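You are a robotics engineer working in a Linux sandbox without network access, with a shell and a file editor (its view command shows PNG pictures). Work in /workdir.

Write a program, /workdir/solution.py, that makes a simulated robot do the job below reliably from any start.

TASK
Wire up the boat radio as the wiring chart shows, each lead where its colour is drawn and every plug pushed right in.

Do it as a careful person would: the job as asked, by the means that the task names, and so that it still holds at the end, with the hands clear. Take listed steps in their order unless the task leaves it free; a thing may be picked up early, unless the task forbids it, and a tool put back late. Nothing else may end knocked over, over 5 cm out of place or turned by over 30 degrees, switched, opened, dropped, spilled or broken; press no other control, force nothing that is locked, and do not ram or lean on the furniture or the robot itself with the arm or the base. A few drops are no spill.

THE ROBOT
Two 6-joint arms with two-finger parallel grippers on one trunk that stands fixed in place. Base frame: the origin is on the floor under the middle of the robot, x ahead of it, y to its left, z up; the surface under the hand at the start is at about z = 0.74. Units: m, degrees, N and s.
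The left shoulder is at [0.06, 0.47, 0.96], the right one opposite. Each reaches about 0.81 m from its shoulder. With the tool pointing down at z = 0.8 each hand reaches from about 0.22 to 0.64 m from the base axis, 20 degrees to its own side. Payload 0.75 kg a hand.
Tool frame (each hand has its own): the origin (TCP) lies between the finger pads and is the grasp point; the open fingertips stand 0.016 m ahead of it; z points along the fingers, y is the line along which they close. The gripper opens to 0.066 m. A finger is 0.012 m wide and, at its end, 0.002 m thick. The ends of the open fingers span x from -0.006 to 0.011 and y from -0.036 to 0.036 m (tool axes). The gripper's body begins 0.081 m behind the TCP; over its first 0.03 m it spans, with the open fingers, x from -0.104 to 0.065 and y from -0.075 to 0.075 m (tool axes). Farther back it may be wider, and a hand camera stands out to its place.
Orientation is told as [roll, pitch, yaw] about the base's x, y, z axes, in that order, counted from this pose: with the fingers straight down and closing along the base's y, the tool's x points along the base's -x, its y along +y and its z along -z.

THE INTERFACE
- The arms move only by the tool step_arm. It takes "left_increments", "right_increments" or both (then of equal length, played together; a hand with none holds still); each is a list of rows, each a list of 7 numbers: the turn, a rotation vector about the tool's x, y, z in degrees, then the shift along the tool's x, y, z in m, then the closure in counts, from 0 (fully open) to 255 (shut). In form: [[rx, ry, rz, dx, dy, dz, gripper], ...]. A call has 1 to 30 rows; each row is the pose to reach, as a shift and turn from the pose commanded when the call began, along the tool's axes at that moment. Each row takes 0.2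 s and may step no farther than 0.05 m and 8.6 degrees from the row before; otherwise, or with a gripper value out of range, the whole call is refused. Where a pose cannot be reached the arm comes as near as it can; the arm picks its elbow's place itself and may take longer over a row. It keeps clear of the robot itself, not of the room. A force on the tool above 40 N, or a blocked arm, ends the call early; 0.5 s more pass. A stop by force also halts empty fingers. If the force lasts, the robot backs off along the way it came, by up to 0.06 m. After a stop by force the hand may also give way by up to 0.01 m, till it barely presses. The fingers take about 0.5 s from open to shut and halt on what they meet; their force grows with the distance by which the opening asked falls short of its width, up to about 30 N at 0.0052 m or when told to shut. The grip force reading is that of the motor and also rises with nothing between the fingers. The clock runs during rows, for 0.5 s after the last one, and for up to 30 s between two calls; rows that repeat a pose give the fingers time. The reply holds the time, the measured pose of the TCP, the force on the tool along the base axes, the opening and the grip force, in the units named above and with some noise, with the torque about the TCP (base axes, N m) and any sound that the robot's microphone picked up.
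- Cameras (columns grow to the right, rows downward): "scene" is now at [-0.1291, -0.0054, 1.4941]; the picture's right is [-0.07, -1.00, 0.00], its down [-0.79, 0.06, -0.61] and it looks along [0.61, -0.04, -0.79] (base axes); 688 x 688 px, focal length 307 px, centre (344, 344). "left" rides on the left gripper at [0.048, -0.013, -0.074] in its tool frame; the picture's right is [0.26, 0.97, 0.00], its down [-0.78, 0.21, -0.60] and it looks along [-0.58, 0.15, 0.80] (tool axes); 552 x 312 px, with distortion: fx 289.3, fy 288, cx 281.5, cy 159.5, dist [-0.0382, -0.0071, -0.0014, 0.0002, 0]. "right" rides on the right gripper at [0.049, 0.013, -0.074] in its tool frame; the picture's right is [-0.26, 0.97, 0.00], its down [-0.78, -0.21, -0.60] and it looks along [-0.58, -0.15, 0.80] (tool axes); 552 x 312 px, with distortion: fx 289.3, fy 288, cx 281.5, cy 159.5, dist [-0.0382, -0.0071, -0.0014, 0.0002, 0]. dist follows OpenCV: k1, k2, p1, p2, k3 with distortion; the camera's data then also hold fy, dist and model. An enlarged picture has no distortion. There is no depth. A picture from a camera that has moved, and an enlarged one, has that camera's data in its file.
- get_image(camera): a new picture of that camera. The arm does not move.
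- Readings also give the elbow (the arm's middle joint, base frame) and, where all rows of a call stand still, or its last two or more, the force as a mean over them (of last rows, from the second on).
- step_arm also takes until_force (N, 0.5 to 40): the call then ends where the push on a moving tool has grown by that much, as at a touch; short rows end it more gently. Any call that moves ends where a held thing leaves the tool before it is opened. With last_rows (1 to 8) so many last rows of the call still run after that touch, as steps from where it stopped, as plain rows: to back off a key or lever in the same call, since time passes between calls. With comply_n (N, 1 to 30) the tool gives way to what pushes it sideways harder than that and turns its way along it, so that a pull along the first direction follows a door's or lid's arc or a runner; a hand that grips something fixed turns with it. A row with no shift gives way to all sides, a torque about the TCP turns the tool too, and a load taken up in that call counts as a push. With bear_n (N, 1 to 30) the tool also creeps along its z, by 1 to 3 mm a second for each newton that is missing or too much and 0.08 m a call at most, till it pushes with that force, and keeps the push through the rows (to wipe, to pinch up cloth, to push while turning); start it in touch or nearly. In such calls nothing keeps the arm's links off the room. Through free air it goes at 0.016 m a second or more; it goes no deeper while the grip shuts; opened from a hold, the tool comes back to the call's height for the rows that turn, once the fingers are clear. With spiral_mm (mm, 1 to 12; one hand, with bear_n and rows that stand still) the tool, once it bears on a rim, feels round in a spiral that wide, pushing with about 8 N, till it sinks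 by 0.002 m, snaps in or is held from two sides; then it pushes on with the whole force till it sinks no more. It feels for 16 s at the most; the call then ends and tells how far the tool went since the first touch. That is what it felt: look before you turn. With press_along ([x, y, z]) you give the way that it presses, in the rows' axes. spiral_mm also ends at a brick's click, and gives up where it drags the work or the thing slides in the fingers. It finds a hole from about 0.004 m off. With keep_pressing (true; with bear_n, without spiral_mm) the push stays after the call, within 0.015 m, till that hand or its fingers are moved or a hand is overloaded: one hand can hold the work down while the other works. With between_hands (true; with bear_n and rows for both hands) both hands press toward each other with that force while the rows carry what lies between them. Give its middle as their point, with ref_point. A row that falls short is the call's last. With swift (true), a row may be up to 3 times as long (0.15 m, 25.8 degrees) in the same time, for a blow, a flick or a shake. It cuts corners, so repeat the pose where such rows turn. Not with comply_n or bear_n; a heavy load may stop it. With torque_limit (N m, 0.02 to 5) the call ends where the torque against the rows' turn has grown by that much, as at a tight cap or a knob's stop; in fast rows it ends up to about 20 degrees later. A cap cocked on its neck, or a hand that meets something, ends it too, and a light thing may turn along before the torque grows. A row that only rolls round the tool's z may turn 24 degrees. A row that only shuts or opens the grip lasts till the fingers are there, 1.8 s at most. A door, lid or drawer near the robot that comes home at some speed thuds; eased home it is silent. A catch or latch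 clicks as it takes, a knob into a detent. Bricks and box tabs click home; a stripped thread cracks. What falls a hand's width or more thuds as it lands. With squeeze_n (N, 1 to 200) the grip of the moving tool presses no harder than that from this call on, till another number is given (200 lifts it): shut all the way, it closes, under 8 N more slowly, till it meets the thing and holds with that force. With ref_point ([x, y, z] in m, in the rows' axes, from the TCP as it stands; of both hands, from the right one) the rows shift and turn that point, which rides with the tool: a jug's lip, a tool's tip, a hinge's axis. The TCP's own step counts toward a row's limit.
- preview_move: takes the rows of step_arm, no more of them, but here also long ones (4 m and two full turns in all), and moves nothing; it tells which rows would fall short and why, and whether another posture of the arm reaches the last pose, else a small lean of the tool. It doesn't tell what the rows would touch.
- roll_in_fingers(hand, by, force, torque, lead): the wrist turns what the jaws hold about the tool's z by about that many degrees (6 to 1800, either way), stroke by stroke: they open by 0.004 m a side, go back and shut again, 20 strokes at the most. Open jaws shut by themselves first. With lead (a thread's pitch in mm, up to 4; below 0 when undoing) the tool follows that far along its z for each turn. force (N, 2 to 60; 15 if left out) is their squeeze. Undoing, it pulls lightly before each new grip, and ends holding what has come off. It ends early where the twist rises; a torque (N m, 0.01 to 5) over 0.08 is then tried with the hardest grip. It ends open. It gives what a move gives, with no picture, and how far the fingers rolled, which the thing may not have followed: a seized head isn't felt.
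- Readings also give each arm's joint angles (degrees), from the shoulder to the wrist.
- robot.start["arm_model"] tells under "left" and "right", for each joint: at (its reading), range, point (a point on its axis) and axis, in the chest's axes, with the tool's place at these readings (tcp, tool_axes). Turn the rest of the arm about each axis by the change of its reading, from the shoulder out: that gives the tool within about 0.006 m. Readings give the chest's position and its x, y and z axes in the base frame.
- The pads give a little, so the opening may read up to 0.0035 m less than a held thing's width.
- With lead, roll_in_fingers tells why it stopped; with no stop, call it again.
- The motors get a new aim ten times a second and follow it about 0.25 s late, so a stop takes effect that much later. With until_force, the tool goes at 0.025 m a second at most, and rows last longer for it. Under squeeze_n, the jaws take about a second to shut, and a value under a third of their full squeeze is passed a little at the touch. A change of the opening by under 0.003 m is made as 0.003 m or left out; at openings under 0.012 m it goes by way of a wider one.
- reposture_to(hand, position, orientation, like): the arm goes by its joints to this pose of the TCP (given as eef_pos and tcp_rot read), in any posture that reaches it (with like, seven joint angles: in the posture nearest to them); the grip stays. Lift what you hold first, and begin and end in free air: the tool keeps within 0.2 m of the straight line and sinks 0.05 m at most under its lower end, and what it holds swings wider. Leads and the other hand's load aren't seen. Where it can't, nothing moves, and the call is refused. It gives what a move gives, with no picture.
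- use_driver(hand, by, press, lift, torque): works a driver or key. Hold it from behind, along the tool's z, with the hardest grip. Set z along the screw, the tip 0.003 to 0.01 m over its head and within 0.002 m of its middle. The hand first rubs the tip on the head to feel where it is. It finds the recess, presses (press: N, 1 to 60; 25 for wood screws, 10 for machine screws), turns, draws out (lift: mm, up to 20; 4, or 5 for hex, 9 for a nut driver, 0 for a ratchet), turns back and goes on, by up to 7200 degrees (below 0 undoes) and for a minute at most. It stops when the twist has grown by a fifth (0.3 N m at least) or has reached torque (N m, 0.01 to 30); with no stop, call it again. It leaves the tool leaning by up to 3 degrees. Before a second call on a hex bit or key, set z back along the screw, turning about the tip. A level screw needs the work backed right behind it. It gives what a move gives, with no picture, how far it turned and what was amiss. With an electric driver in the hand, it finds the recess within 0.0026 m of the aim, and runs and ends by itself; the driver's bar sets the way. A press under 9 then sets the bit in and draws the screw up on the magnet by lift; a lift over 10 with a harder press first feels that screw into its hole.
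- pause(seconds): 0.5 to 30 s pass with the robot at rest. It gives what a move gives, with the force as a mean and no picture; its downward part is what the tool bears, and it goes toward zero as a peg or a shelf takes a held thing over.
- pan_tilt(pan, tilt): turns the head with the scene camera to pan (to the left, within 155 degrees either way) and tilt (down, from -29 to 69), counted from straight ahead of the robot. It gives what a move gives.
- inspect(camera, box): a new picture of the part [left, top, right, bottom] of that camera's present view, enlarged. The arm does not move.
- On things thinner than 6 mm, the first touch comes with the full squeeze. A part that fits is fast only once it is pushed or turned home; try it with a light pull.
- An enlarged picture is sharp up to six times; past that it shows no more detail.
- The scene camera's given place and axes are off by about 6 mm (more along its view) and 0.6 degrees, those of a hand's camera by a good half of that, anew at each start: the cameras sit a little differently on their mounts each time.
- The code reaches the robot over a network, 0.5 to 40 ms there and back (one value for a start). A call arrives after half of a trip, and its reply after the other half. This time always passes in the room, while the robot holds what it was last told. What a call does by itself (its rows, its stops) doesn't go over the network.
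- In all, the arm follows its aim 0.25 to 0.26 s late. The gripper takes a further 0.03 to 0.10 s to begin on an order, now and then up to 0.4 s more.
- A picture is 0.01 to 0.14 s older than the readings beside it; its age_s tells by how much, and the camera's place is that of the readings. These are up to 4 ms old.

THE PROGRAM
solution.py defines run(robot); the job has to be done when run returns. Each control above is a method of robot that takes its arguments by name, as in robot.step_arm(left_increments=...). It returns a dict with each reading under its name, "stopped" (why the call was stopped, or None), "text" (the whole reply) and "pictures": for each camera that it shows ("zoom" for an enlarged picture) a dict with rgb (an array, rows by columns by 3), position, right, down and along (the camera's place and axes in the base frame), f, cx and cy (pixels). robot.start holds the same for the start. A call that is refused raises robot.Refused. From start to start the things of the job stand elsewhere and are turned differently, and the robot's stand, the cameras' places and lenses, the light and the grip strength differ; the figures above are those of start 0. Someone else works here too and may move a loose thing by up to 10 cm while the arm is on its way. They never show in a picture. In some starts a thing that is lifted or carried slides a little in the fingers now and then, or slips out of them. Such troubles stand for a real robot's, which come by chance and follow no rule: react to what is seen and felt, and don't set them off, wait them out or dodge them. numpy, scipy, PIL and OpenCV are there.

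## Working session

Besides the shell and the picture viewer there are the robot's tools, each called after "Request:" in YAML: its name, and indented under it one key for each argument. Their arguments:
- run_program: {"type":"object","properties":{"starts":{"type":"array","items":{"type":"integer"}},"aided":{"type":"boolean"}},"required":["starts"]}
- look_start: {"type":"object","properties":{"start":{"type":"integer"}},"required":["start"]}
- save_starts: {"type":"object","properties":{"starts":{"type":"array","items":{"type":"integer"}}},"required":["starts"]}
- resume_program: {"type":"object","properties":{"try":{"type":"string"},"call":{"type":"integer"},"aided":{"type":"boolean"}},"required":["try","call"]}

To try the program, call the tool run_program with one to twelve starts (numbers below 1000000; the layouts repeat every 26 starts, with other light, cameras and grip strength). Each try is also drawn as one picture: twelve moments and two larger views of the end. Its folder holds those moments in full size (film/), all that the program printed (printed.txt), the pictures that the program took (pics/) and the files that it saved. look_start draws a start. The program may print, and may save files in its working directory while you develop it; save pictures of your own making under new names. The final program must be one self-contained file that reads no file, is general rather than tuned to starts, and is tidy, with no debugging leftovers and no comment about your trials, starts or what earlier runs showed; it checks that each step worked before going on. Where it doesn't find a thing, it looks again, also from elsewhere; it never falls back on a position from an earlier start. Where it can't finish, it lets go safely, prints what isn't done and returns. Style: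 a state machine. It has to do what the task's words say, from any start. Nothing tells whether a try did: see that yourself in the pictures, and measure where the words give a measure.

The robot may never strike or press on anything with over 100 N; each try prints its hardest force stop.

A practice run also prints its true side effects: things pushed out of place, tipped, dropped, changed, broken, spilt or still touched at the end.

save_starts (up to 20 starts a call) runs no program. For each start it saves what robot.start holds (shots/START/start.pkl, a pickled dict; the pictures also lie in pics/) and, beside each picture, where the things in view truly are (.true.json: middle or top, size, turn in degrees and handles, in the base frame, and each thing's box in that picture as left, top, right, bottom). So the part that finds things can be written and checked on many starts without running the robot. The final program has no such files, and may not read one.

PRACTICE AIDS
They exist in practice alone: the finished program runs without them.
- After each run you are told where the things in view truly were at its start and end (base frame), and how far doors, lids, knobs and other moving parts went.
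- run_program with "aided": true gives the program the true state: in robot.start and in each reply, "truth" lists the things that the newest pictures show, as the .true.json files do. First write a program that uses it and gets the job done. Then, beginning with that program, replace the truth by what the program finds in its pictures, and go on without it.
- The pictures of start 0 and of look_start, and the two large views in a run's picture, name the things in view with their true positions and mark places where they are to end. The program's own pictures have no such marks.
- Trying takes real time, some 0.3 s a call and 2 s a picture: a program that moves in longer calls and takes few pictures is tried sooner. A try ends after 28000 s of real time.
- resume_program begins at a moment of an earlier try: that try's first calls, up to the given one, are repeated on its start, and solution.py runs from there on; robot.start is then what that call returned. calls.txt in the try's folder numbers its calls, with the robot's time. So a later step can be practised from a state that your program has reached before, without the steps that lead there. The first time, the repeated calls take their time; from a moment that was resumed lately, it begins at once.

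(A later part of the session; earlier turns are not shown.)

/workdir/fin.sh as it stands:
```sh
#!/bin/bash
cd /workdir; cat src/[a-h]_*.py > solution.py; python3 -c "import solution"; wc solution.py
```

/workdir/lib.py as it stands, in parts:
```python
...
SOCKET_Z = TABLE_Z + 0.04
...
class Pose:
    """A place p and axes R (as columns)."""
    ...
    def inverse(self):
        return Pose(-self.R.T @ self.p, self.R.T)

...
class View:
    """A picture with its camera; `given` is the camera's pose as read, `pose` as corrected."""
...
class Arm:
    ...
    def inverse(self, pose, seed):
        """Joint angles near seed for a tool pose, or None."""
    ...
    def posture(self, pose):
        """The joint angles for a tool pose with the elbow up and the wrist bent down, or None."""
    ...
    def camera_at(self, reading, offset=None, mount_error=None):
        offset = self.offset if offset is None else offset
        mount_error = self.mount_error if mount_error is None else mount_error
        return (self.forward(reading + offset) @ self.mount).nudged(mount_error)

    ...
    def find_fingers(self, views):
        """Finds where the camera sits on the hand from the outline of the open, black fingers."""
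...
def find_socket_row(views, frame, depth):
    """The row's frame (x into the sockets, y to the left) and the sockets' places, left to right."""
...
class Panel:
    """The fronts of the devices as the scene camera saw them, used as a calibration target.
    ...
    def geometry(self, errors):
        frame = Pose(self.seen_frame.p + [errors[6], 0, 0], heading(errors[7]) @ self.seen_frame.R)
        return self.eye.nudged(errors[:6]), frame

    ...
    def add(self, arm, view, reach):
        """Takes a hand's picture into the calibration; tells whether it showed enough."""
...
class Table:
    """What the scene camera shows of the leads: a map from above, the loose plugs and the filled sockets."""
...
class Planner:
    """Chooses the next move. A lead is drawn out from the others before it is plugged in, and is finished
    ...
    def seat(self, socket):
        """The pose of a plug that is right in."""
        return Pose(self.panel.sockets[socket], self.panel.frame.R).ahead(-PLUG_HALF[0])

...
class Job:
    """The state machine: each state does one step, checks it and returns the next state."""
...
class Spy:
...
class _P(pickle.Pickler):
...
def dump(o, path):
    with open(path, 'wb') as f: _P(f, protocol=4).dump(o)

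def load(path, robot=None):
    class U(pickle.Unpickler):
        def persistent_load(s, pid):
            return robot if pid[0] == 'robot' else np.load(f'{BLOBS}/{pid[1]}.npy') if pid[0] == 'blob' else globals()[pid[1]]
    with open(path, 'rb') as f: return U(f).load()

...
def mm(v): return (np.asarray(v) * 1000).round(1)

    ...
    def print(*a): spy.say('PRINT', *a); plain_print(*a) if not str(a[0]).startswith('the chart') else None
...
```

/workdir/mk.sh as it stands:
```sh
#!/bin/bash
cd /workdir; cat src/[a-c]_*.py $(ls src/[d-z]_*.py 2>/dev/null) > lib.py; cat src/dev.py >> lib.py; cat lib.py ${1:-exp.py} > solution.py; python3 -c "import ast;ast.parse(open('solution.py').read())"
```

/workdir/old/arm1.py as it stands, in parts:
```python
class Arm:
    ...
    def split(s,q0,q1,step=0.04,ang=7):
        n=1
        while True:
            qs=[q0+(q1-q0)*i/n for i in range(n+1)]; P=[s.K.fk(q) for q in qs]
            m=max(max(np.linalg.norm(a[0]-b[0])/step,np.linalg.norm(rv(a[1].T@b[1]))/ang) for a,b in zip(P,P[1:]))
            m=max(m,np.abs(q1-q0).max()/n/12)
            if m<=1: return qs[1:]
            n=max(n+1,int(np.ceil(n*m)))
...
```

```bash
cd /workdir && ls runs/048_start80723/pics | grep png | tr '\n' ' '; cat mont.py; ls runs/048_start80723/film
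```

```text
000_left.png 000_right.png 000_scene.png 002_left.png 006_right.png 009_scene.png 010_zoom.png 011_zoom.png 013_scene.png 014_zoom.png 015_zoom.png 016_zoom.png 017_zoom.png 019_left.png 022_left.png 024_left.png 026_left.png 029_left.png 031_left.png 035_right.png 038_right.png 040_right.png 043_right.png 045_right.png 047_right.png 050_zoom.png 051_zoom.png 052_zoom.png 056_right.png 061_right.png 078_zoom.png 079_zoom.png 080_zoom.png 084_right.png 090_right.png 106_zoom.png 107_zoom.png 108_zoom.png 112_right.png 116_right.png 132_zoom.png 133_zoom.png 134_zoom.png 137_right.png 142_right.png 150_right.png 154_right.png 179_zoom.png 180_zoom.png 181_zoom.png 184_right.png 188_right.png 191_right.png 194_right.png 222_zoom.png 223_zoom.png 224_zoom.png 227_right.png 231_right.png 239_right.png 242_right.png 265_zoom.png 266_zoom.png 267_zoom.png 271_right.png 276_right.png 279_right.png 282_right.png 304_zoom.png 305_zoom.png 306_zoom.png 309_left.png 313_left.png 327_zoom.png 328_zoom.png 329_zoom.png 333_left.png 337_left.png 351_zoom.png 352_zoom.png 353_zoom.png 356_left.png 360_left.png 374_zoom.png 375_zoom.png 376_zoom.png 379_right.png 384_right.png 391_right.png 394_right.png 416_zoom.png 417_zoom.png 418_zoom.png 422_right.png 427_right.png 430_right.png 433_right.png 456_zoom.png 457_zoom.png 458_zoom.png 461_right.png 466_right.png 485_zoom.png 486_zoom.png 487_zoom.png 490_right.png 498_right.png 517_zoom.png 518_zoom.png 519_zoom.png 523_right.png 529_right.png 544_zoom.png 545_zoom.png 546_zoom.png 549_right.png 557_right.png 576_zoom.png 577_zoom.png 578_zoom.png 582_right.png 587_right.png 604_zoom.png 605_zoom.png 606_zoom.png 609_left.png 614_left.png 621_left.png 624_left.png 660_zoom.png 661_zoom.png 662_zoom.png 665_left.png 670_left.png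 673_left.png 677_left.png 702_zoom.png 703_zoom.png 704_zoom.png 707_left.png 714_left.png 721_left.png 724_left.png 751_zoom.png 752_zoom.png 753_zoom.png 756_left.png 761_left.png 764_left.png 767_left.png 789_zoom.png 790_zoom.png 791_zoom.png 794_left.png 799_left.png 814_zoom.png 815_zoom.png 816_zoom.png 819_left.png 826_left.png 843_zoom.png 844_zoom.png 845_zoom.png 848_left.png 852_left.png 869_zoom.png 870_zoom.png 871_zoom.png 875_right.png 879_right.png 896_zoom.png 897_zoom.png 898_zoom.png import pickle,numpy as np,cv2,sys
def proj(p,P):
    d=np.array(P)-p['position']; z=d@p['along']
    return p['cx']+p['f']*(d@p['right'])/z, p['cy']+p['f']*(d@p['down'])/z
ims=[]
for s in range(int(sys.argv[1]),int(sys.argv[2])):
    st=pickle.load(open(f'shots/{s}/start.pkl','rb'))
    p=st['pictures']['scene']
    u,v=proj(p,[0.55,0,0.74])
    u=int(u);v=int(v)
    im=cv2.copyMakeBorder(p['rgb'],100,100,100,100,cv2.BORDER_CONSTANT)[v+100-190:v+100+130,u+100-210:u+100+210]
    im=cv2.resize(im,None,fx=1.5,fy=1.5,interpolation=cv2.INTER_CUBIC)
    cv2.putText(im,str(s),(5,25),0,1,(255,0,0),2)
    ims.append(im)
rows=[np.hstack(ims[i:i+3]) for i in range(0,len(ims),3)]
cv2.imwrite('v/m.png',np.vstack(rows)[:,:,::-1])
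00_0s.png
01_31s.png
02_87s.png
03_134s.png
04_222s.png
05_306s.png
06_476s.png
07_658s.png
08_814s.png
09_952s.png
10_1171s.png
11_1337s.png
```

```bash
cd /workdir && cat > mm.py <<'E'
import sys,cv2,numpy as np,glob
# mm.py run cols width n1 n2 ... -> v/m.png
run,cols,w=sys.argv[1],int(sys.argv[2]),int(sys.argv[3]); ims=[]
for n in sys.argv[4:]:
    f=glob.glob(f'runs/{run}/pics/{int(n):03d}_*.png')[0]; im=cv2.imread(f); im=cv2.resize(im,(w,int(w*im.shape[0]/im.shape[1])),interpolation=cv2.INTER_AREA if im.shape[1]>w else cv2.INTER_CUBIC)
    cv2.putText(im,n,(5,20),0,0.7,(255,0,255),2); ims.append(im)
h=max(i.shape[0] for i in ims); ims=[cv2.copyMakeBorder(i,0,h-i.shape[0],0,0,0) for i in ims]
while len(ims)%cols: ims.append(np.zeros_like(ims[0]))
cv2.imwrite('v/m.png',np.vstack([np.hstack(ims[i:i+cols]) for i in range(0,len(ims),cols)]))
E
python3 mm.py 048_start80723 3 520 702 703 704 751 752 753; cp v/m.png v/m1.png; python3 mm.py 048_start80723 2 700 707 714 721 724
```

```text
(no output)
```

View /workdir/v/m1.png

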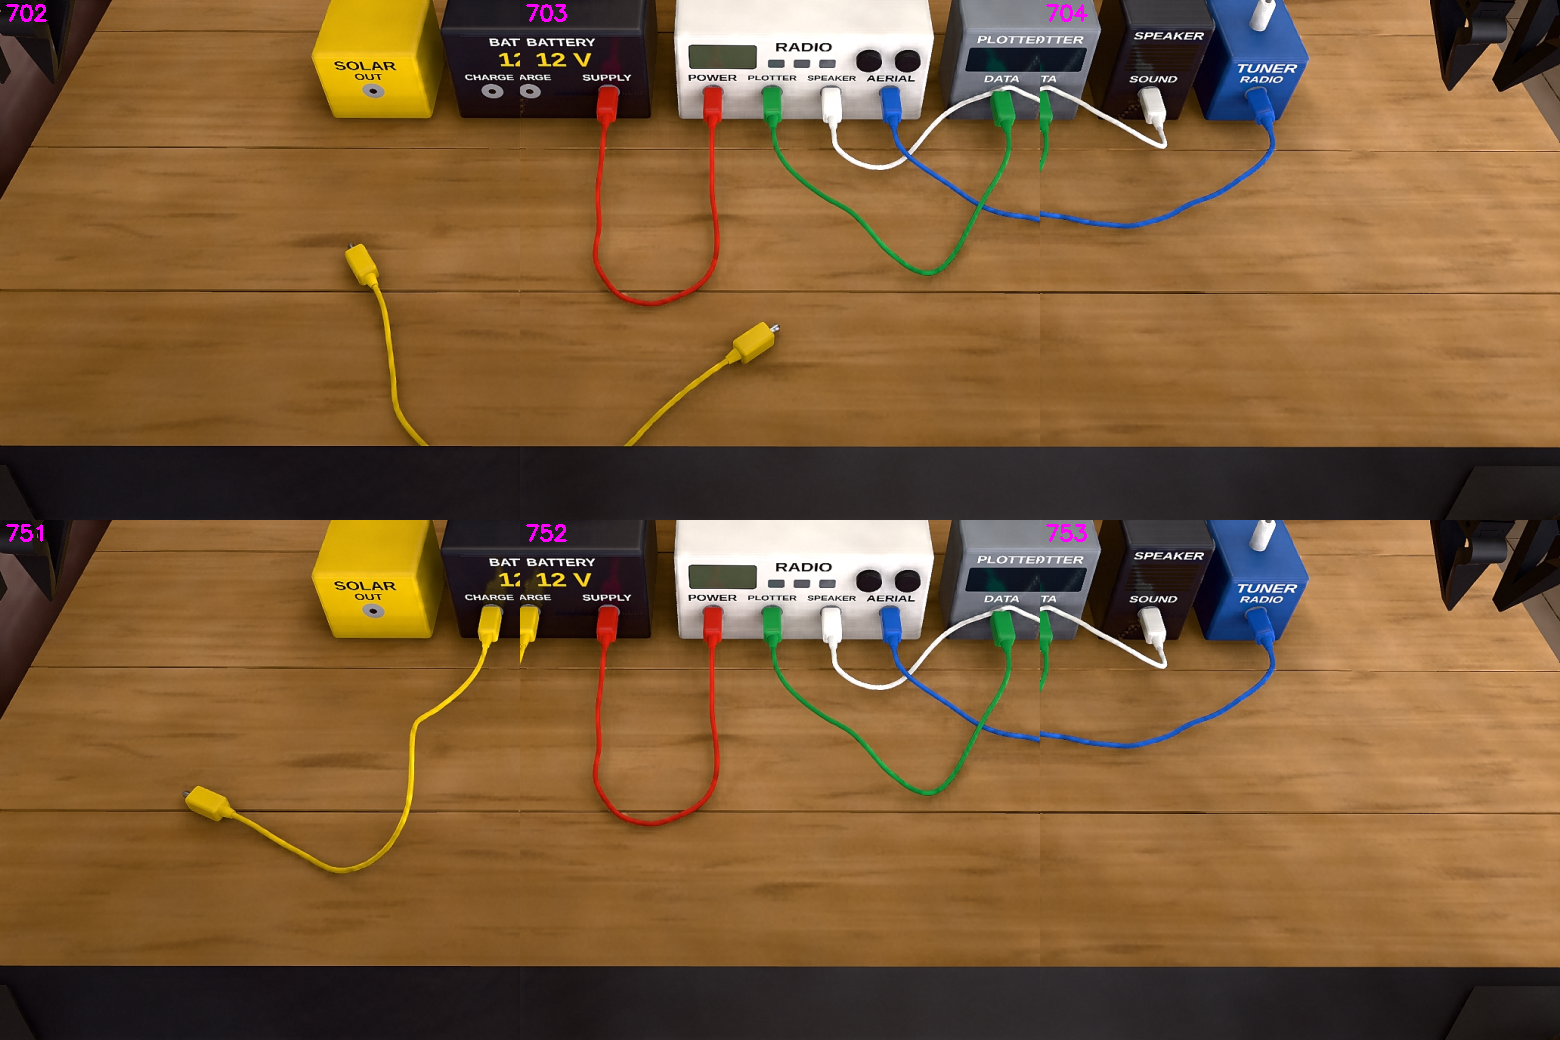

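View /workdir/v/m.png

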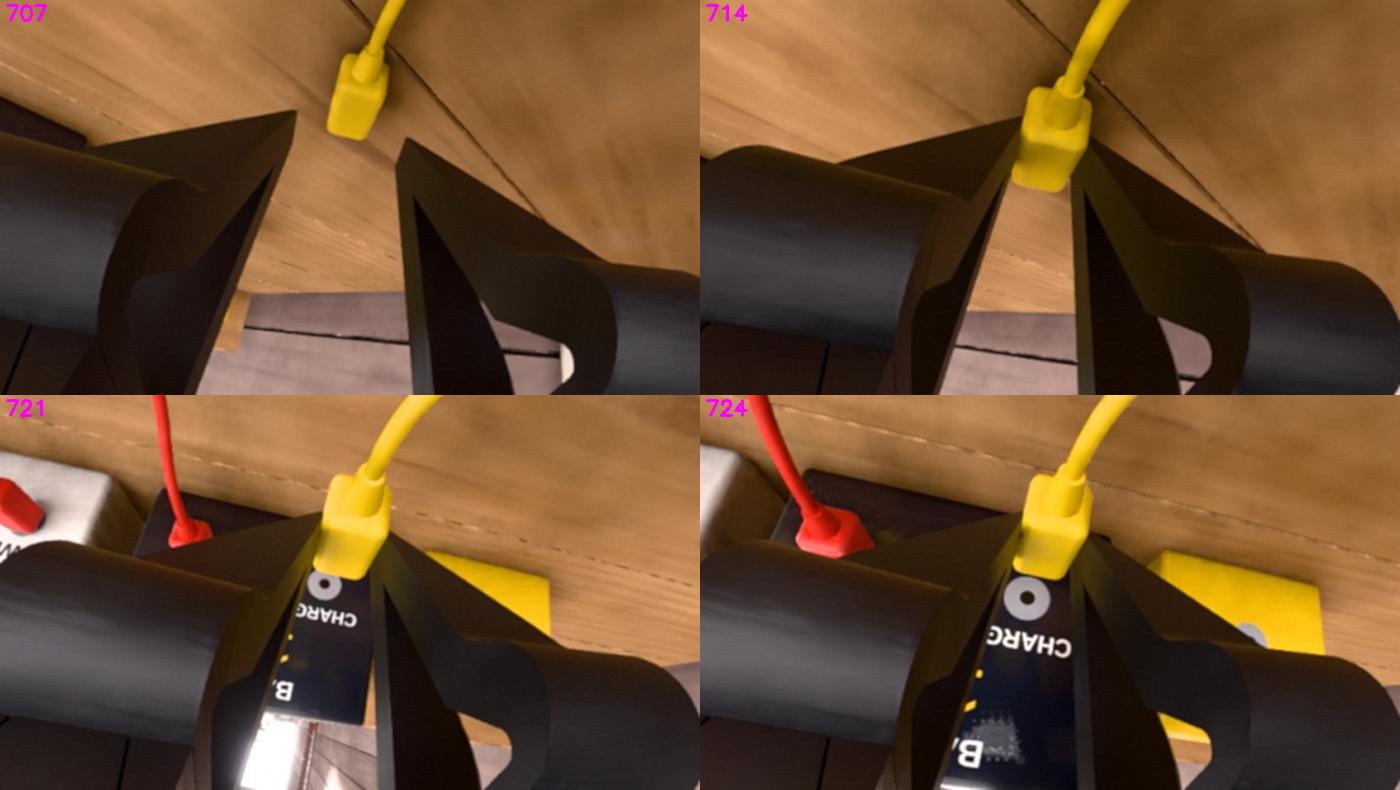

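```bash
cd /workdir && cat > ms.py <<'E'
import sys,cv2,numpy as np,glob
# ms.py run cols width n1 n2 ... : surveys (three zooms from n), cropped rows -> v/m.png
run,cols,w=sys.argv[1],int(sys.argv[2]),int(sys.argv[3]); which=[int(c) for c in sys.argv[4]]; ims=[]
for n in sys.argv[5:]:
    row=np.hstack([cv2.imread(f'runs/{run}/pics/{int(n)+k:03d}_zoom.png') for k in which]); row=row[:int(row.shape[0]*0.8)]
    im=cv2.resize(row,(w,int(w*row.shape[0]/row.shape[1])),interpolation=cv2.INTER_AREA)
    cv2.putText(im,n,(5,20),0,0.7,(255,0,255),2); ims.append(im)
while len(ims)%cols: ims.append(np.zeros_like(ims[0]))
cv2.imwrite('v/m.png',np.vstack([np.hstack(ims[i:i+cols]) for i in range(0,len(ims),cols)]))
E
python3 ms.py 048_start80723 2 760 12 132 179 222 265 304 374 416 456 485 517
```

```text
(no output)
```

View /workdir/v/m.png

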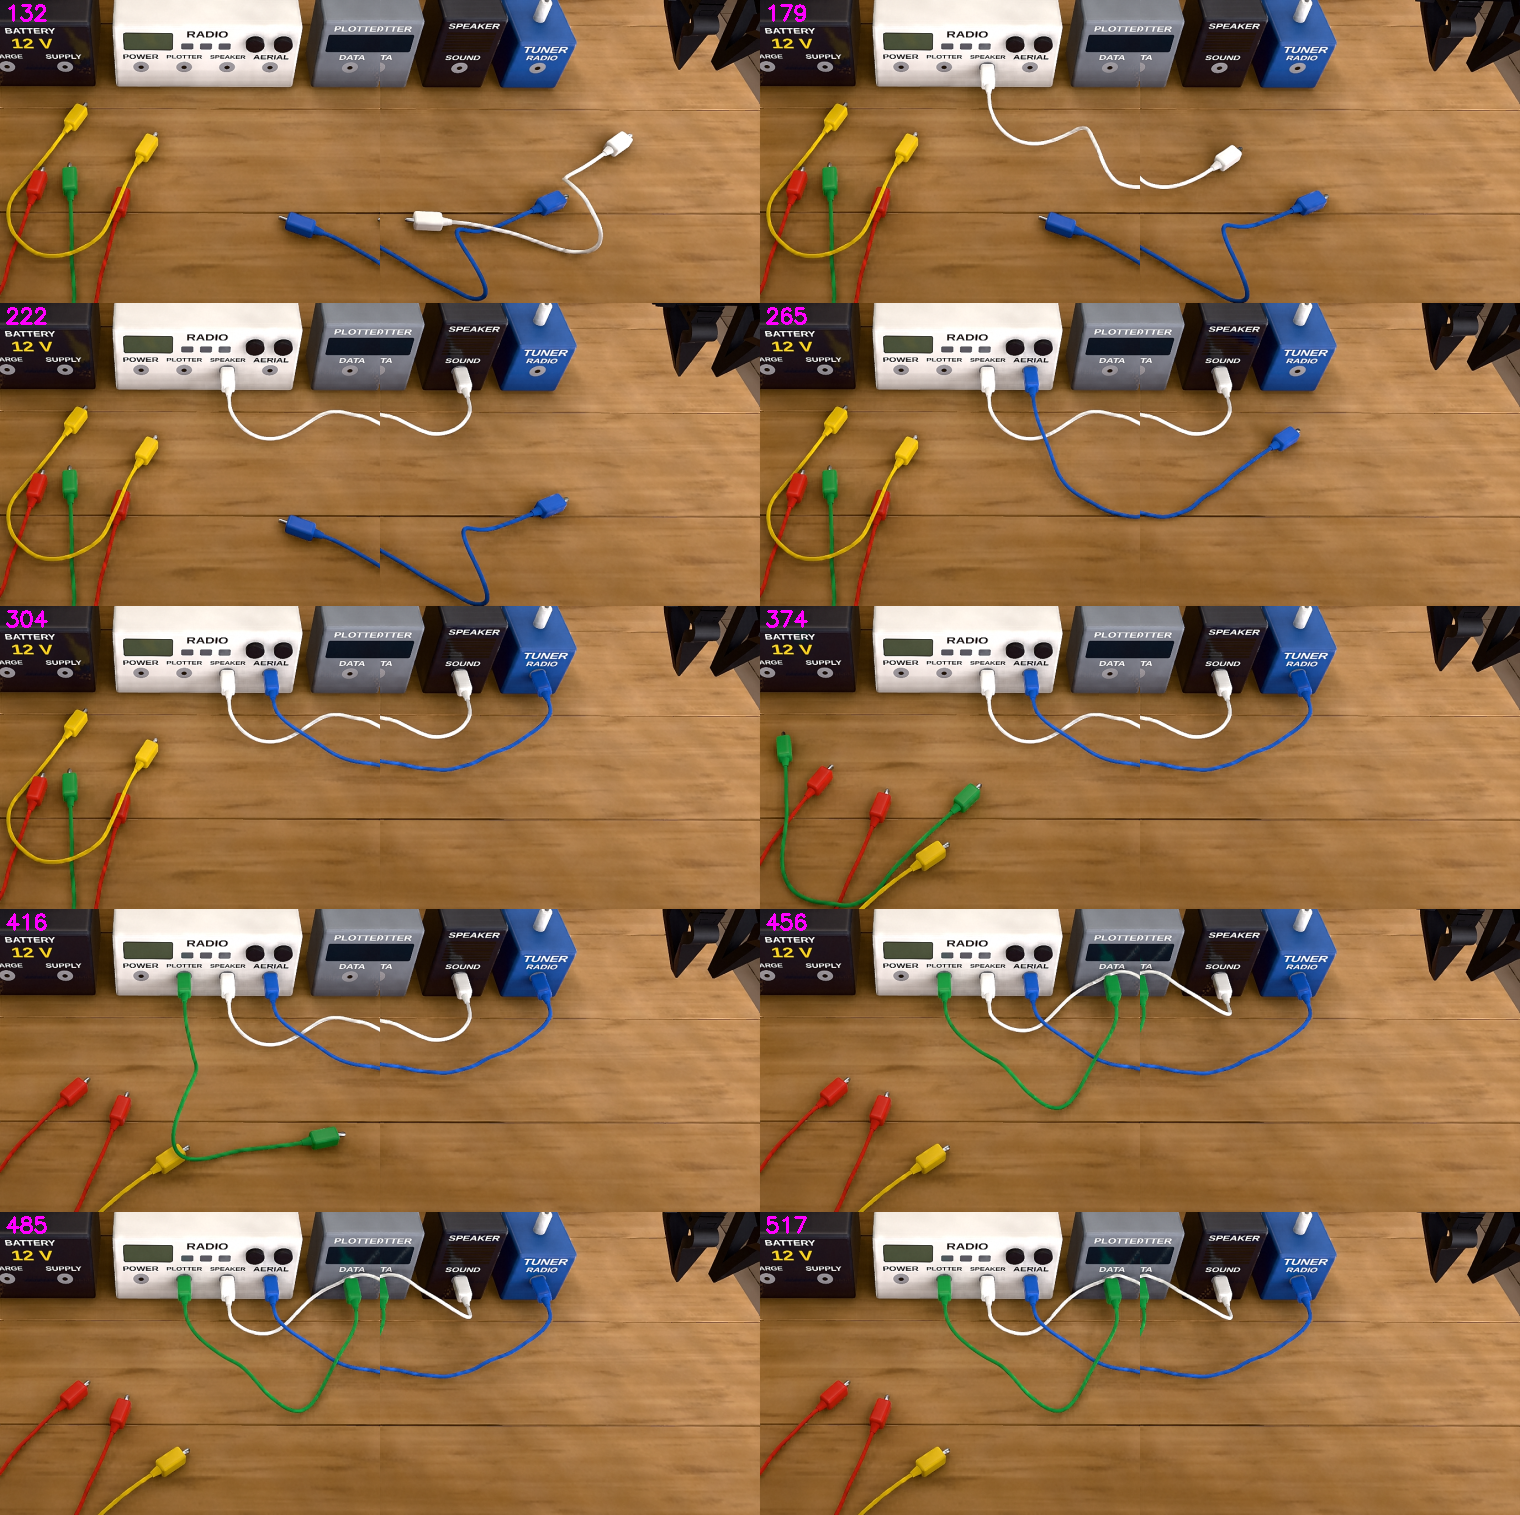

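```bash
cd /workdir && python3 mm.py 048_start80723 2 760 430 433 461 466 191 194; grep -n '' runs/048_start80723/calls.txt | sed -n '428,458p' | cut -c1-150
```

```text
428:428 705.7 s step_arm
429:429 707.0 s step_arm
430:430 708.2 s step_arm
431:431 710.7 s step_arm
432:432 713.2 s step_arm
433:433 714.5 s step_arm
434:434 716.2 s step_arm
435:435 717.8 s step_arm
436:436 719.3 s step_arm
437:437 722.1 s step_arm
438:438 722.1 s inspect
439:439 722.1 s inspect
440:440 722.1 s inspect
441:441 726.2 s step_arm
442:442 727.7 s step_arm
443:443 727.7 s get_image
444:444 729.1 s step_arm
445:445 730.4 s step_arm
446:446 731.7 s step_arm
447:447 733.0 s step_arm
448:448 734.5 s step_arm
449:449 735.6 s step_arm
450:450 735.6 s get_image
451:451 738.2 s step_arm
452:452 740.7 s step_arm
453:453 743.2 s step_arm
454:454 744.5 s step_arm
455:455 746.3 s step_arm
456:456 747.6 s step_arm
457:457 748.9 s step_arm
458:458 750.2 s step_arm
```

View /workdir/v/m.png

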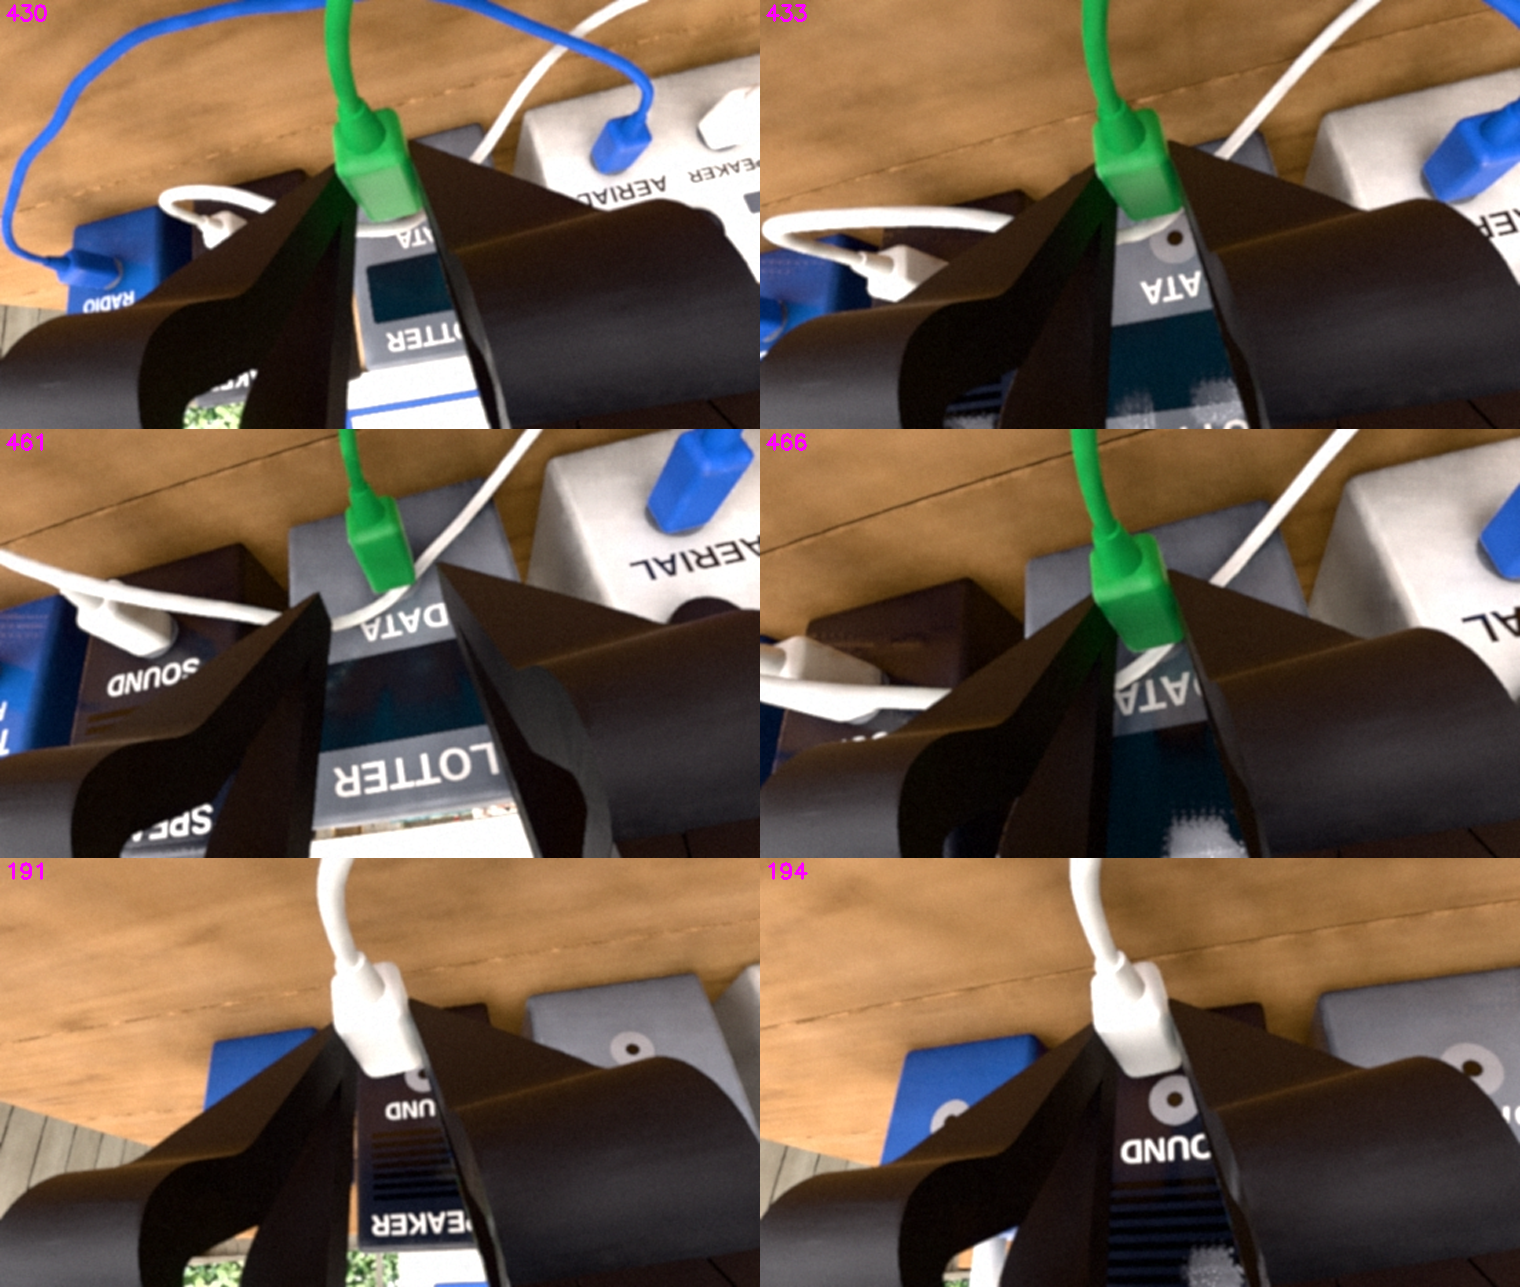

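```bash
cd /workdir && ls runs/048_start80669/pics | grep png | sed 's/.png//' | tr '\n' ' '; echo; cat t44.py; ls -d runs/04[3-6]* | tr '\n' ' '
```

```text
000_left 000_right 000_scene 002_left 006_right 009_scene 010_zoom 012_scene 013_zoom 014_zoom 015_zoom 016_zoom 018_left 021_left 023_left 025_left 028_left 030_left 034_right 037_right 039_right 042_right 044_right 046_right 049_zoom 050_zoom 051_zoom 055_left 061_left 071_left 074_left 104_zoom 105_zoom 106_zoom 110_left 115_left 119_left 122_left 148_zoom 149_zoom 150_zoom 154_left 161_left 177_zoom 178_zoom 179_zoom 182_left 186_left 194_left 198_left 221_zoom 222_zoom 223_zoom 226_left 232_left 235_left 238_left 264_zoom 265_zoom 266_zoom 270_right 276_right 290_zoom 291_zoom 292_zoom 296_right 300_right 308_right 311_right 337_zoom 338_zoom 339_zoom 343_right 348_right 351_right 354_right 373_zoom 374_zoom 375_zoom 379_left 384_left 398_zoom 399_zoom 400_zoom 403_right 410_right 416_zoom 417_zoom 418_zoom 421_right 426_right 434_right 437_right 463_zoom 464_zoom 465_zoom 468_right 473_right 476_right 479_right 499_zoom 500_zoom 501_zoom 504_right 511_right 518_right 521_right 546_zoom 547_zoom 548_zoom 551_right 556_right 560_right 563_right 601_zoom 602_zoom 603_zoom 
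import sys,glob,os; sys.path.insert(0,'.')
from lib import *
from multiprocessing import Pool
def one(r):
    f=sorted(glob.glob(r+'/ck_*.pkl'),key=lambda s:int(s.split('_')[-1][:-4]))
    if not f: return None
    try: job=load(f[0]); P=job.planner
    except Exception as e: return None
    if P is None: return None
    out=[]
    for k in range(10):
        ms=[P.reseat(k,g) for g in (0.0005,0.002)]
        if any(m is None or m.cost>1.5 for m in ms): out.append((k,[None if m is None else (round(m.cost,1),round(np.degrees(np.arccos(-m.grip.R[2,2])))) for m in ms]))
    return r[5:],int(r.split('start')[1])%26,out,[round(min(P.entries[a,k,l] for a in job.arms.values() for l in PLUGGING_LEANS),1) for k in range(10)]
if __name__=='__main__':
    rs=[os.path.dirname(f) for f in sorted(glob.glob('runs/0[34]*/trace.txt'))]
    with Pool(4) as p: res=[x for x in p.map(one,rs) if x]
    print(len(res))
    for x in res:
        if x[2] or max(x[3])>1.2: print(*[str(y).replace('np.float64','') for y in x])
runs/043_start101 runs/043_start127 runs/043_start153 runs/043_start23 runs/043_start46 runs/043_start49 runs/043_start50 runs/043_start75 runs/044_start179 runs/044_start47 runs/045_start60002 runs/045_start60029 runs/045_start60056 runs/045_start60083 runs/045_start60110 runs/045_start60137 runs/045_start60164 runs/045_start60191 runs/045_start60218 runs/045_start60245 runs/045_start60272 runs/045_start60299 runs/046_start21 runs/046_start60029 
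```

Request:
save_starts:
  starts: [80669,80723,80859]

```text
shots/80669: start.pkl, pics/000_scene.true.json, pics/000_right.true.json, pics/000_left.true.json
shots/80723: start.pkl, pics/000_scene.true.json, pics/000_right.true.json, pics/000_left.true.json
shots/80859: start.pkl, pics/000_scene.true.json, pics/000_right.true.json, pics/000_left.true.json
```

```bash
cd /workdir && sed -n 60,190p src/c_panel.py; for s in 80723 80859; do ls runs/048_start$s/pics | grep png | sed 's/.png//' | tr '\n' ' ' | cut -c1-330; echo; done; cat runs/048_start80859/printed.txt;  ls runs/048_start80859/pics | grep png | sed 's/.png//' | tr '\n' ' ' | cut -c330-
```

```text
        along = (b - a) / np.linalg.norm(b - a)
        if abs(along[1]) > 0.85 and np.linalg.norm(b - a) > 0.2:
            near = spots[np.abs((spots - a) @ np.cross(UP, along)) < 0.004]
            row = near if len(near) > len(row) else row
    if len(row) < SOCKETS:
        raise Trouble(f"only {len(row)} sockets are in sight")
    row = row[:SOCKETS]
    slope, x = np.polyfit(row[:, 1], row[:, 0], 1)
    return Pose([x, 0, SOCKET_Z], heading(-np.degrees(np.arctan(slope)))), row[np.argsort(-row[:, 1])]


class Panel:
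    """The fronts of the devices as the scene camera saw them, used as a calibration target.

    The print on the fronts is found again in the hands' pictures. One fit to all those sightings
    gives the joints' zero errors, the errors of the three cameras and the true place of the row.
    """

    STEP = 0.0005
    PRIOR = np.r_[0.004, 0.004, 0.008, 0.5, 0.5, 0.5, 0.05, 5.0,
                  np.tile(np.r_[0.7, 0.7, 0.9, 2.5, 2.5, 2.5, MOUNT_DOUBT], 2)]

    def __init__(self, views, frame, sockets, arms):
        self.arms, self.eye, self.seen_frame = arms, views[0].given, frame
        along = frame.local(sockets)[:, 1]
        grid = plane_grid(frame, (along.min() - 0.07, along.max() + 0.07), (-0.04, 0.09), self.STEP)
        self.detail = detail(mosaic(views, grid)[0])
        self.rays, self.socket_rays = self.eye.local(grid), self.eye.local(sockets)
        self.marks = self.choose_marks(frame.local(grid), along)
        self.sightings = []
        self.adopt(np.r_[np.zeros(14), arms["left"].finger_error, np.zeros(6), arms["right"].finger_error])

    def choose_marks(self, local, along):
        """Pixels of the rings and of well-defined bits of print above them."""
        beside = np.abs(local[0, :, 1][:, None] - along)
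        level = int(np.abs(local[:, 0, 2]).argmin())
        marks = [(int(u), level, 24, 24) for u in beside.argmin(0)]
        height = local[:, 0, 2][:, None]
        allowed = (beside.min(1) < 0.022) & (height > 0.017) & (height < 0.072)
        corners = cv2.goodFeaturesToTrack(self.detail, 70, 0.06, 26, mask=allowed.astype(np.uint8), blockSize=21)
        return marks + [(int(u), int(v), 20, 14) for u, v in corners[:, 0]]

    def geometry(self, errors):
        frame = Pose(self.seen_frame.p + [errors[6], 0, 0], heading(errors[7]) @ self.seen_frame.R)
        return self.eye.nudged(errors[:6]), frame

    def place(self, rays, errors):
        eye, frame = self.geometry(errors)
        return meet_plane(eye.p, rays @ eye.R.T, frame.p, frame.R[:, 0])

    def arm_errors(self, errors, side):
        first = 8 if side == "left" else 20
        return errors[first:first + 6], errors[first + 6:first + 12]

    def adopt(self, errors):
        self.errors = errors
        self.frame = self.geometry(errors)[1]
        self.sockets = self.place(self.socket_rays, errors)
        self.grid = self.place(self.rays, errors)
        for side, arm in self.arms.items():
            arm.offset, arm.mount_error = self.arm_errors(errors, side)

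    def match(self, view, reach, quality, together=False):
        """Marks found within `reach` of where they should be: their indices and their pixels."""
        reach = int(reach / self.STEP)
        image, seen = view.sample(self.grid)
        seen &= np.linalg.norm(self.grid - view.pose.p, axis=-1) < 0.36
        flat = np.pad(detail(image) * cv2.erode(seen.astype(np.uint8), np.ones((9, 9))), reach + 30)
        scores = {}
        for i, (u, v, w, h) in enumerate(self.marks):
            if seen[v, u]:
                window = flat[v + 30 - h:v + 31 + h + 2 * reach, u + 30 - w:u + 31 + w + 2 * reach]
                scores[i] = cv2.matchTemplate(window, self.detail[v - h:v + h + 1, u - w:u + w + 1],
                                              cv2.TM_CCOEFF_NORMED)
        if together and scores:
            votes = sum(np.clip(cv2.dilate(s, np.ones((21, 21))) - 0.55, 0, None) ** 2 for s in scores.values())
            y, x = np.unravel_index(cv2.GaussianBlur(votes, (0, 0), 4).argmax(), votes.shape)
            rows, columns = np.indices(votes.shape)
            scores = {i: s * (np.hypot(rows - y, columns - x) < 20) for i, s in scores.items()}
        found, points = [], []
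        for i, score in scores.items():
            _, best, _, (x, y) = cv2.minMaxLoc(score)
            if best > quality and 0 < x < 2 * reach and 0 < y < 2 * reach:
                u, v = (self.marks[i][:2] + peak_offset(score, x, y) - reach).astype(np.float32)
                found.append(i)
                points.append([cv2.getRectSubPix(self.grid[..., k].astype(np.float32), (1, 1), (u, v))[0, 0]
                               for k in range(3)])
        return found, view.project(np.array(points).reshape(-1, 3))

    def mark_rays(self, indices):
        return np.array([self.rays[self.marks[i][1], self.marks[i][0]] for i in indices])

    def locate(self, view, reach):
        """Corrects a hand's view by the print that it shows; returns the marks found and their pixels."""
        start = view.pose
        for step, (search, quality) in enumerate(((reach, 0.68), (0.005, 0.8), (0.003, 0.84))):
            found, pixels = self.match(view, search, quality, together=step == 0 and reach > 0.008)
            if not found:
                view.pose = start
                break
            points = self.place(self.mark_rays(found), self.errors)
            trust = np.repeat([reach / 2, reach * 80], 3)

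            def misfit(x):
                return np.r_[(view.project(points, start.nudged(x * trust)) - pixels).ravel(), 0.5 * x]

            fit = least_squares(misfit, np.zeros(6), loss="soft_l1", f_scale=1.0 if step == 0 else 0.5, max_nfev=25)
            view.pose = start.nudged(fit.x * trust)
            good = np.linalg.norm(view.project(points) - pixels, axis=1) < 1.2
            found, pixels = [i for i, ok in zip(found, good) if ok], pixels[good]
        return found, pixels

    def add(self, arm, view, reach):
        """Takes a hand's picture into the calibration; tells whether it showed enough."""
        found, pixels = self.locate(view, reach)
        if len(found) < 4:
            return False
        self.sightings.append((arm, view, self.mark_rays(found), pixels))
        fit = least_squares(self.misfit, self.errors / self.PRIOR, loss="soft_l1", f_scale=2.0, max_nfev=12)
        self.adopt(fit.x * self.PRIOR)
        return True

    def misses(self, errors):
        return [view.project(self.place(rays, errors), arm.camera_at(view.reading, *self.arm_errors(errors, arm.side)))
                - pixels for arm, view, rays, pixels in self.sightings]

    def misfit(self, scaled):
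        errors = scaled * self.PRIOR
        heights = (self.place(self.socket_rays, errors)[:, 2] - SOCKET_Z) / 0.0005
        fingers = [arm.finger_misses(self.arm_errors(errors, side)[1]) / 0.003 for side, arm in self.arms.items()]
        return np.concatenate([miss.ravel() / 1.2 for miss in self.misses(errors)] + fingers + [heights, scaled])
000_left 000_right 000_scene 002_left 006_right 009_scene 010_zoom 011_zoom 013_scene 014_zoom 015_zoom 016_zoom 017_zoom 019_left 022_left 024_left 026_left 029_left 031_left 035_right 038_right 040_right 043_right 045_right 047_right 050_zoom 051_zoom 052_zoom 056_right 061_right 078_zoom 079_zoom 080_zoom 084_right 090_right 

000_left 000_right 000_scene 002_left 006_right 009_scene 010_zoom 012_scene 013_zoom 014_zoom 015_zoom 016_zoom 018_left 021_left 023_left 026_left 028_left 030_left 034_right 037_right 039_right 042_right 044_right 047_right 049_zoom 050_zoom 051_zoom 055_left 061_left 070_left 074_left 104_zoom 105_zoom 106_zoom 110_left 116_

the chart shows, from left to right: yellow, yellow, red, red, green, white, blue, green, white, blue
not done: yellow in socket 1, yellow in socket 2, green in socket 5, white in socket 6, green in socket 8, white in socket 9, blue in socket 10
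_left 119_left 123_left 147_zoom 149_zoom 150_zoom 153_left 158_left 173_zoom 174_zoom 175_zoom 179_right 184_right 199_zoom 200_zoom 201_zoom 204_right 210_right 218_right 221_right 244_zoom 245_zoom 246_zoom 249_right 254_right 272_zoom 273_zoom 274_zoom 277_right 283_right 286_right 289_right 310_zoom 311_zoom 312_zoom 313_zoom 314_zoom 315_zoom 316_zoom 317_zoom 318_zoom 
```

```bash
cd /workdir && ./mk.sh && ./fin.sh && cat > rebuild.py <<'E'
import sys,glob,json,pickle; sys.path.insert(0,'/workdir')
from lib import *
import lib
def pic(path):
    d=json.load(open(path+'.json')); d['rgb']=cv2.imread(path+'.png')[...,::-1]; return d
def names(run): return sorted((f[:-4] for f in glob.glob(f'/workdir/runs/{run}/pics/*.png')),key=lambda f:int(f.split('/')[-1].split('_')[0]))
def num(f): return int(f.split('/')[-1].split('_')[0])
def handview(arm,f):
    v=View(pic(f)); pose=v.given@arm.mount.inverse(); q=arm.posture(pose)
    v.reading=arm.reading=q; v.pose,v.tool=arm.camera_at(q),arm.tool; return v
class R: Refused=RuntimeError
def rebuild(run):
    r=R(); r.start=pickle.load(open(f"/workdir/shots/{run.split('start')[1]}/start.pkl",'rb')); spy=Spy(r)
    job=Job(spy); fs=[f for f in names(run) if num(f)>0]
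    scenes=[i for i,f in enumerate(fs) if f.endswith('scene')]
    for side,arm in job.arms.items():
        assert arm.find_fingers([View(r.start['pictures'][side])]+[View(pic(f)) for f in fs[:scenes[0]] if f.endswith(side)])
    job.wiring='yellow, yellow, red, red, green, white, blue, green, white, blue'.split(', ')
    i=scenes[-1]; job.wide=View(pic(fs[i])); views=[View(pic(f)) for f in fs[i+1:i+5]]
    frame = find_socket_row(views, Pose([0.53, 0, SOCKET_Z], np.eye(3)), 0.12)[0]
    job.panel = Panel(views, *find_socket_row(views, frame, 0.025), job.arms)
    i+=5; used=Counter()
    while not fs[i].endswith('zoom'):
        side=fs[i].split('_')[-1]; arm=job.arms[side]; used[side]+=job.panel.add(arm,handview(arm,fs[i]),0.015 if used[side] else 0.035); i+=1
    job.planner=Planner(job.arms,job.panel,job.wiring)
    z=[f for f in fs[i:] if f.endswith('zoom')]
    return job,[z[k:k+3] for k in range(0,len(z),3)]
def table(job,fs,tried=()):
    P=job.panel; views=[]
    for f in fs:
        v=View(pic(f)); v.pose=P.geometry(P.errors)[0]@P.eye.inverse()@v.given; views.append(v)
    return Table(views,P,job.wiring,{k:job.planner.seat(k) for k in range(10)},tried)
if __name__=='__main__':
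    job,surveys=rebuild(sys.argv[1]); print(job.panel.sockets[[0,1,9]]); dump(job,f'runs/{sys.argv[1]}/ck_0.pkl'); tried=set()
    for s in surveys:
        T=table(job,s,tried); tried|=set(T.gaps); print(num(s[0]),' '.join('%d:%.2f'%(k,g*1000) for k,g in T.gaps.items()))
E
for s in 80669 80723 80859; do python3 rebuild.py 048_start$s > /tmp/rb$s.txt 2>&1 & done; wait; cat /tmp/rb80669.txt; tail -n 14 /tmp/rb80723.txt; cat /tmp/rb80859.txt
```

```text
 1887 11800 98566 solution.py
[[ 0.5257  0.2909  0.7803]
 [ 0.5245  0.1858  0.7801]
 [ 0.5175 -0.4246  0.7798]]
49 
104 3:0.03
148 2:-0.16 3:-0.08
177 2:-0.16 3:-0.02
221 1:1.13 2:-0.17 3:-0.08
264 0:-0.48 1:0.33 2:-0.16 3:-0.09
290 0:-0.46 1:0.39 2:-0.15 3:-0.02
337 0:-0.54 1:0.23 2:-0.18 3:-0.08 6:0.13
373 0:-0.49 1:0.28 2:-0.16 3:-0.07 6:0.08 9:0.01
398 0:-0.48 1:0.39 2:-0.16 3:0.01 6:0.09 9:-0.05
416 0:-0.53 1:0.25 2:-0.15 3:-0.03 6:0.11 9:-0.09
463 0:-0.53 1:0.23 2:-0.18 3:-0.07 4:0.63 6:0.09 9:-0.04
499 0:-0.53 1:0.29 2:-0.19 3:-0.09 4:0.40 6:0.07 7:0.24 9:-0.05
546 0:-0.49 1:0.35 2:-0.19 3:-0.06 4:0.32 5:-0.02 6:0.16 7:0.17 9:-0.02
601 0:-0.49 1:0.26 2:-0.17 3:0.01 4:0.34 5:-0.01 6:0.24 7:0.08 8:-0.30 9:-0.06
456 4:0.17 5:0.04 6:0.19 7:3.00 8:-0.19 9:-0.03
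485 4:0.24 5:0.06 6:0.25 7:2.69 8:-0.21 9:0.08
517 4:0.25 5:0.06 6:0.31 7:2.83 8:-0.16 9:0.03
544 4:0.21 5:0.05 6:0.24 7:2.64 8:-0.17 9:0.16
576 4:0.30 5:0.05 6:0.23 7:2.99 8:-0.16 9:0.15
604 4:0.29 5:0.08 6:0.22 7:3.09 8:-0.16 9:0.04
660 3:0.50 4:0.33 5:0.11 6:0.27 7:3.27 8:-0.14 9:0.05
702 2:0.01 3:0.53 4:0.34 5:0.07 6:0.18 7:3.42 8:-0.13 9:0.09
751 1:0.78 2:-0.03 3:0.48 4:0.43 5:0.07 6:0.18 7:3.24 8:-0.16 9:0.10
789 0:0.68 1:0.53 2:0.00 3:0.50 4:0.37 5:0.07 6:0.16 7:3.43 8:-0.16 9:0.17
814 0:0.71 1:0.72 2:-0.02 3:0.53 4:0.30 5:0.08 6:0.14 7:3.42 8:-0.16 9:0.14
843 0:0.80 1:0.72 2:-0.04 3:0.45 4:0.32 5:0.07 6:0.21 7:3.41 8:-0.14 9:0.07
869 0:0.22 1:0.61 2:-0.03 3:0.28 4:0.44 5:0.07 6:0.17 7:3.52 8:-0.15 9:0.07
896 0:0.83 1:0.67 2:0.01 3:0.29 4:0.24 5:0.08 6:0.23 7:3.47 8:-0.16 9:0.15
[[ 0.5171  0.2924  0.7796]
 [ 0.5171  0.1876  0.7798]
 [ 0.5172 -0.4239  0.7805]]
49 
104 3:-0.11
147 2:0.14 3:-0.06
173 2:0.08 3:-0.07
199 2:0.03 3:0.02
244 2:0.10 3:-0.10 6:4.25
272 2:0.20 3:-0.11 6:0.35
310 2:0.12 3:-0.01 6:0.31 9:2.50
313 2:0.04 3:-0.04 6:0.24 9:2.52
316 2:0.09 3:0.00 6:0.30 9:2.56
```

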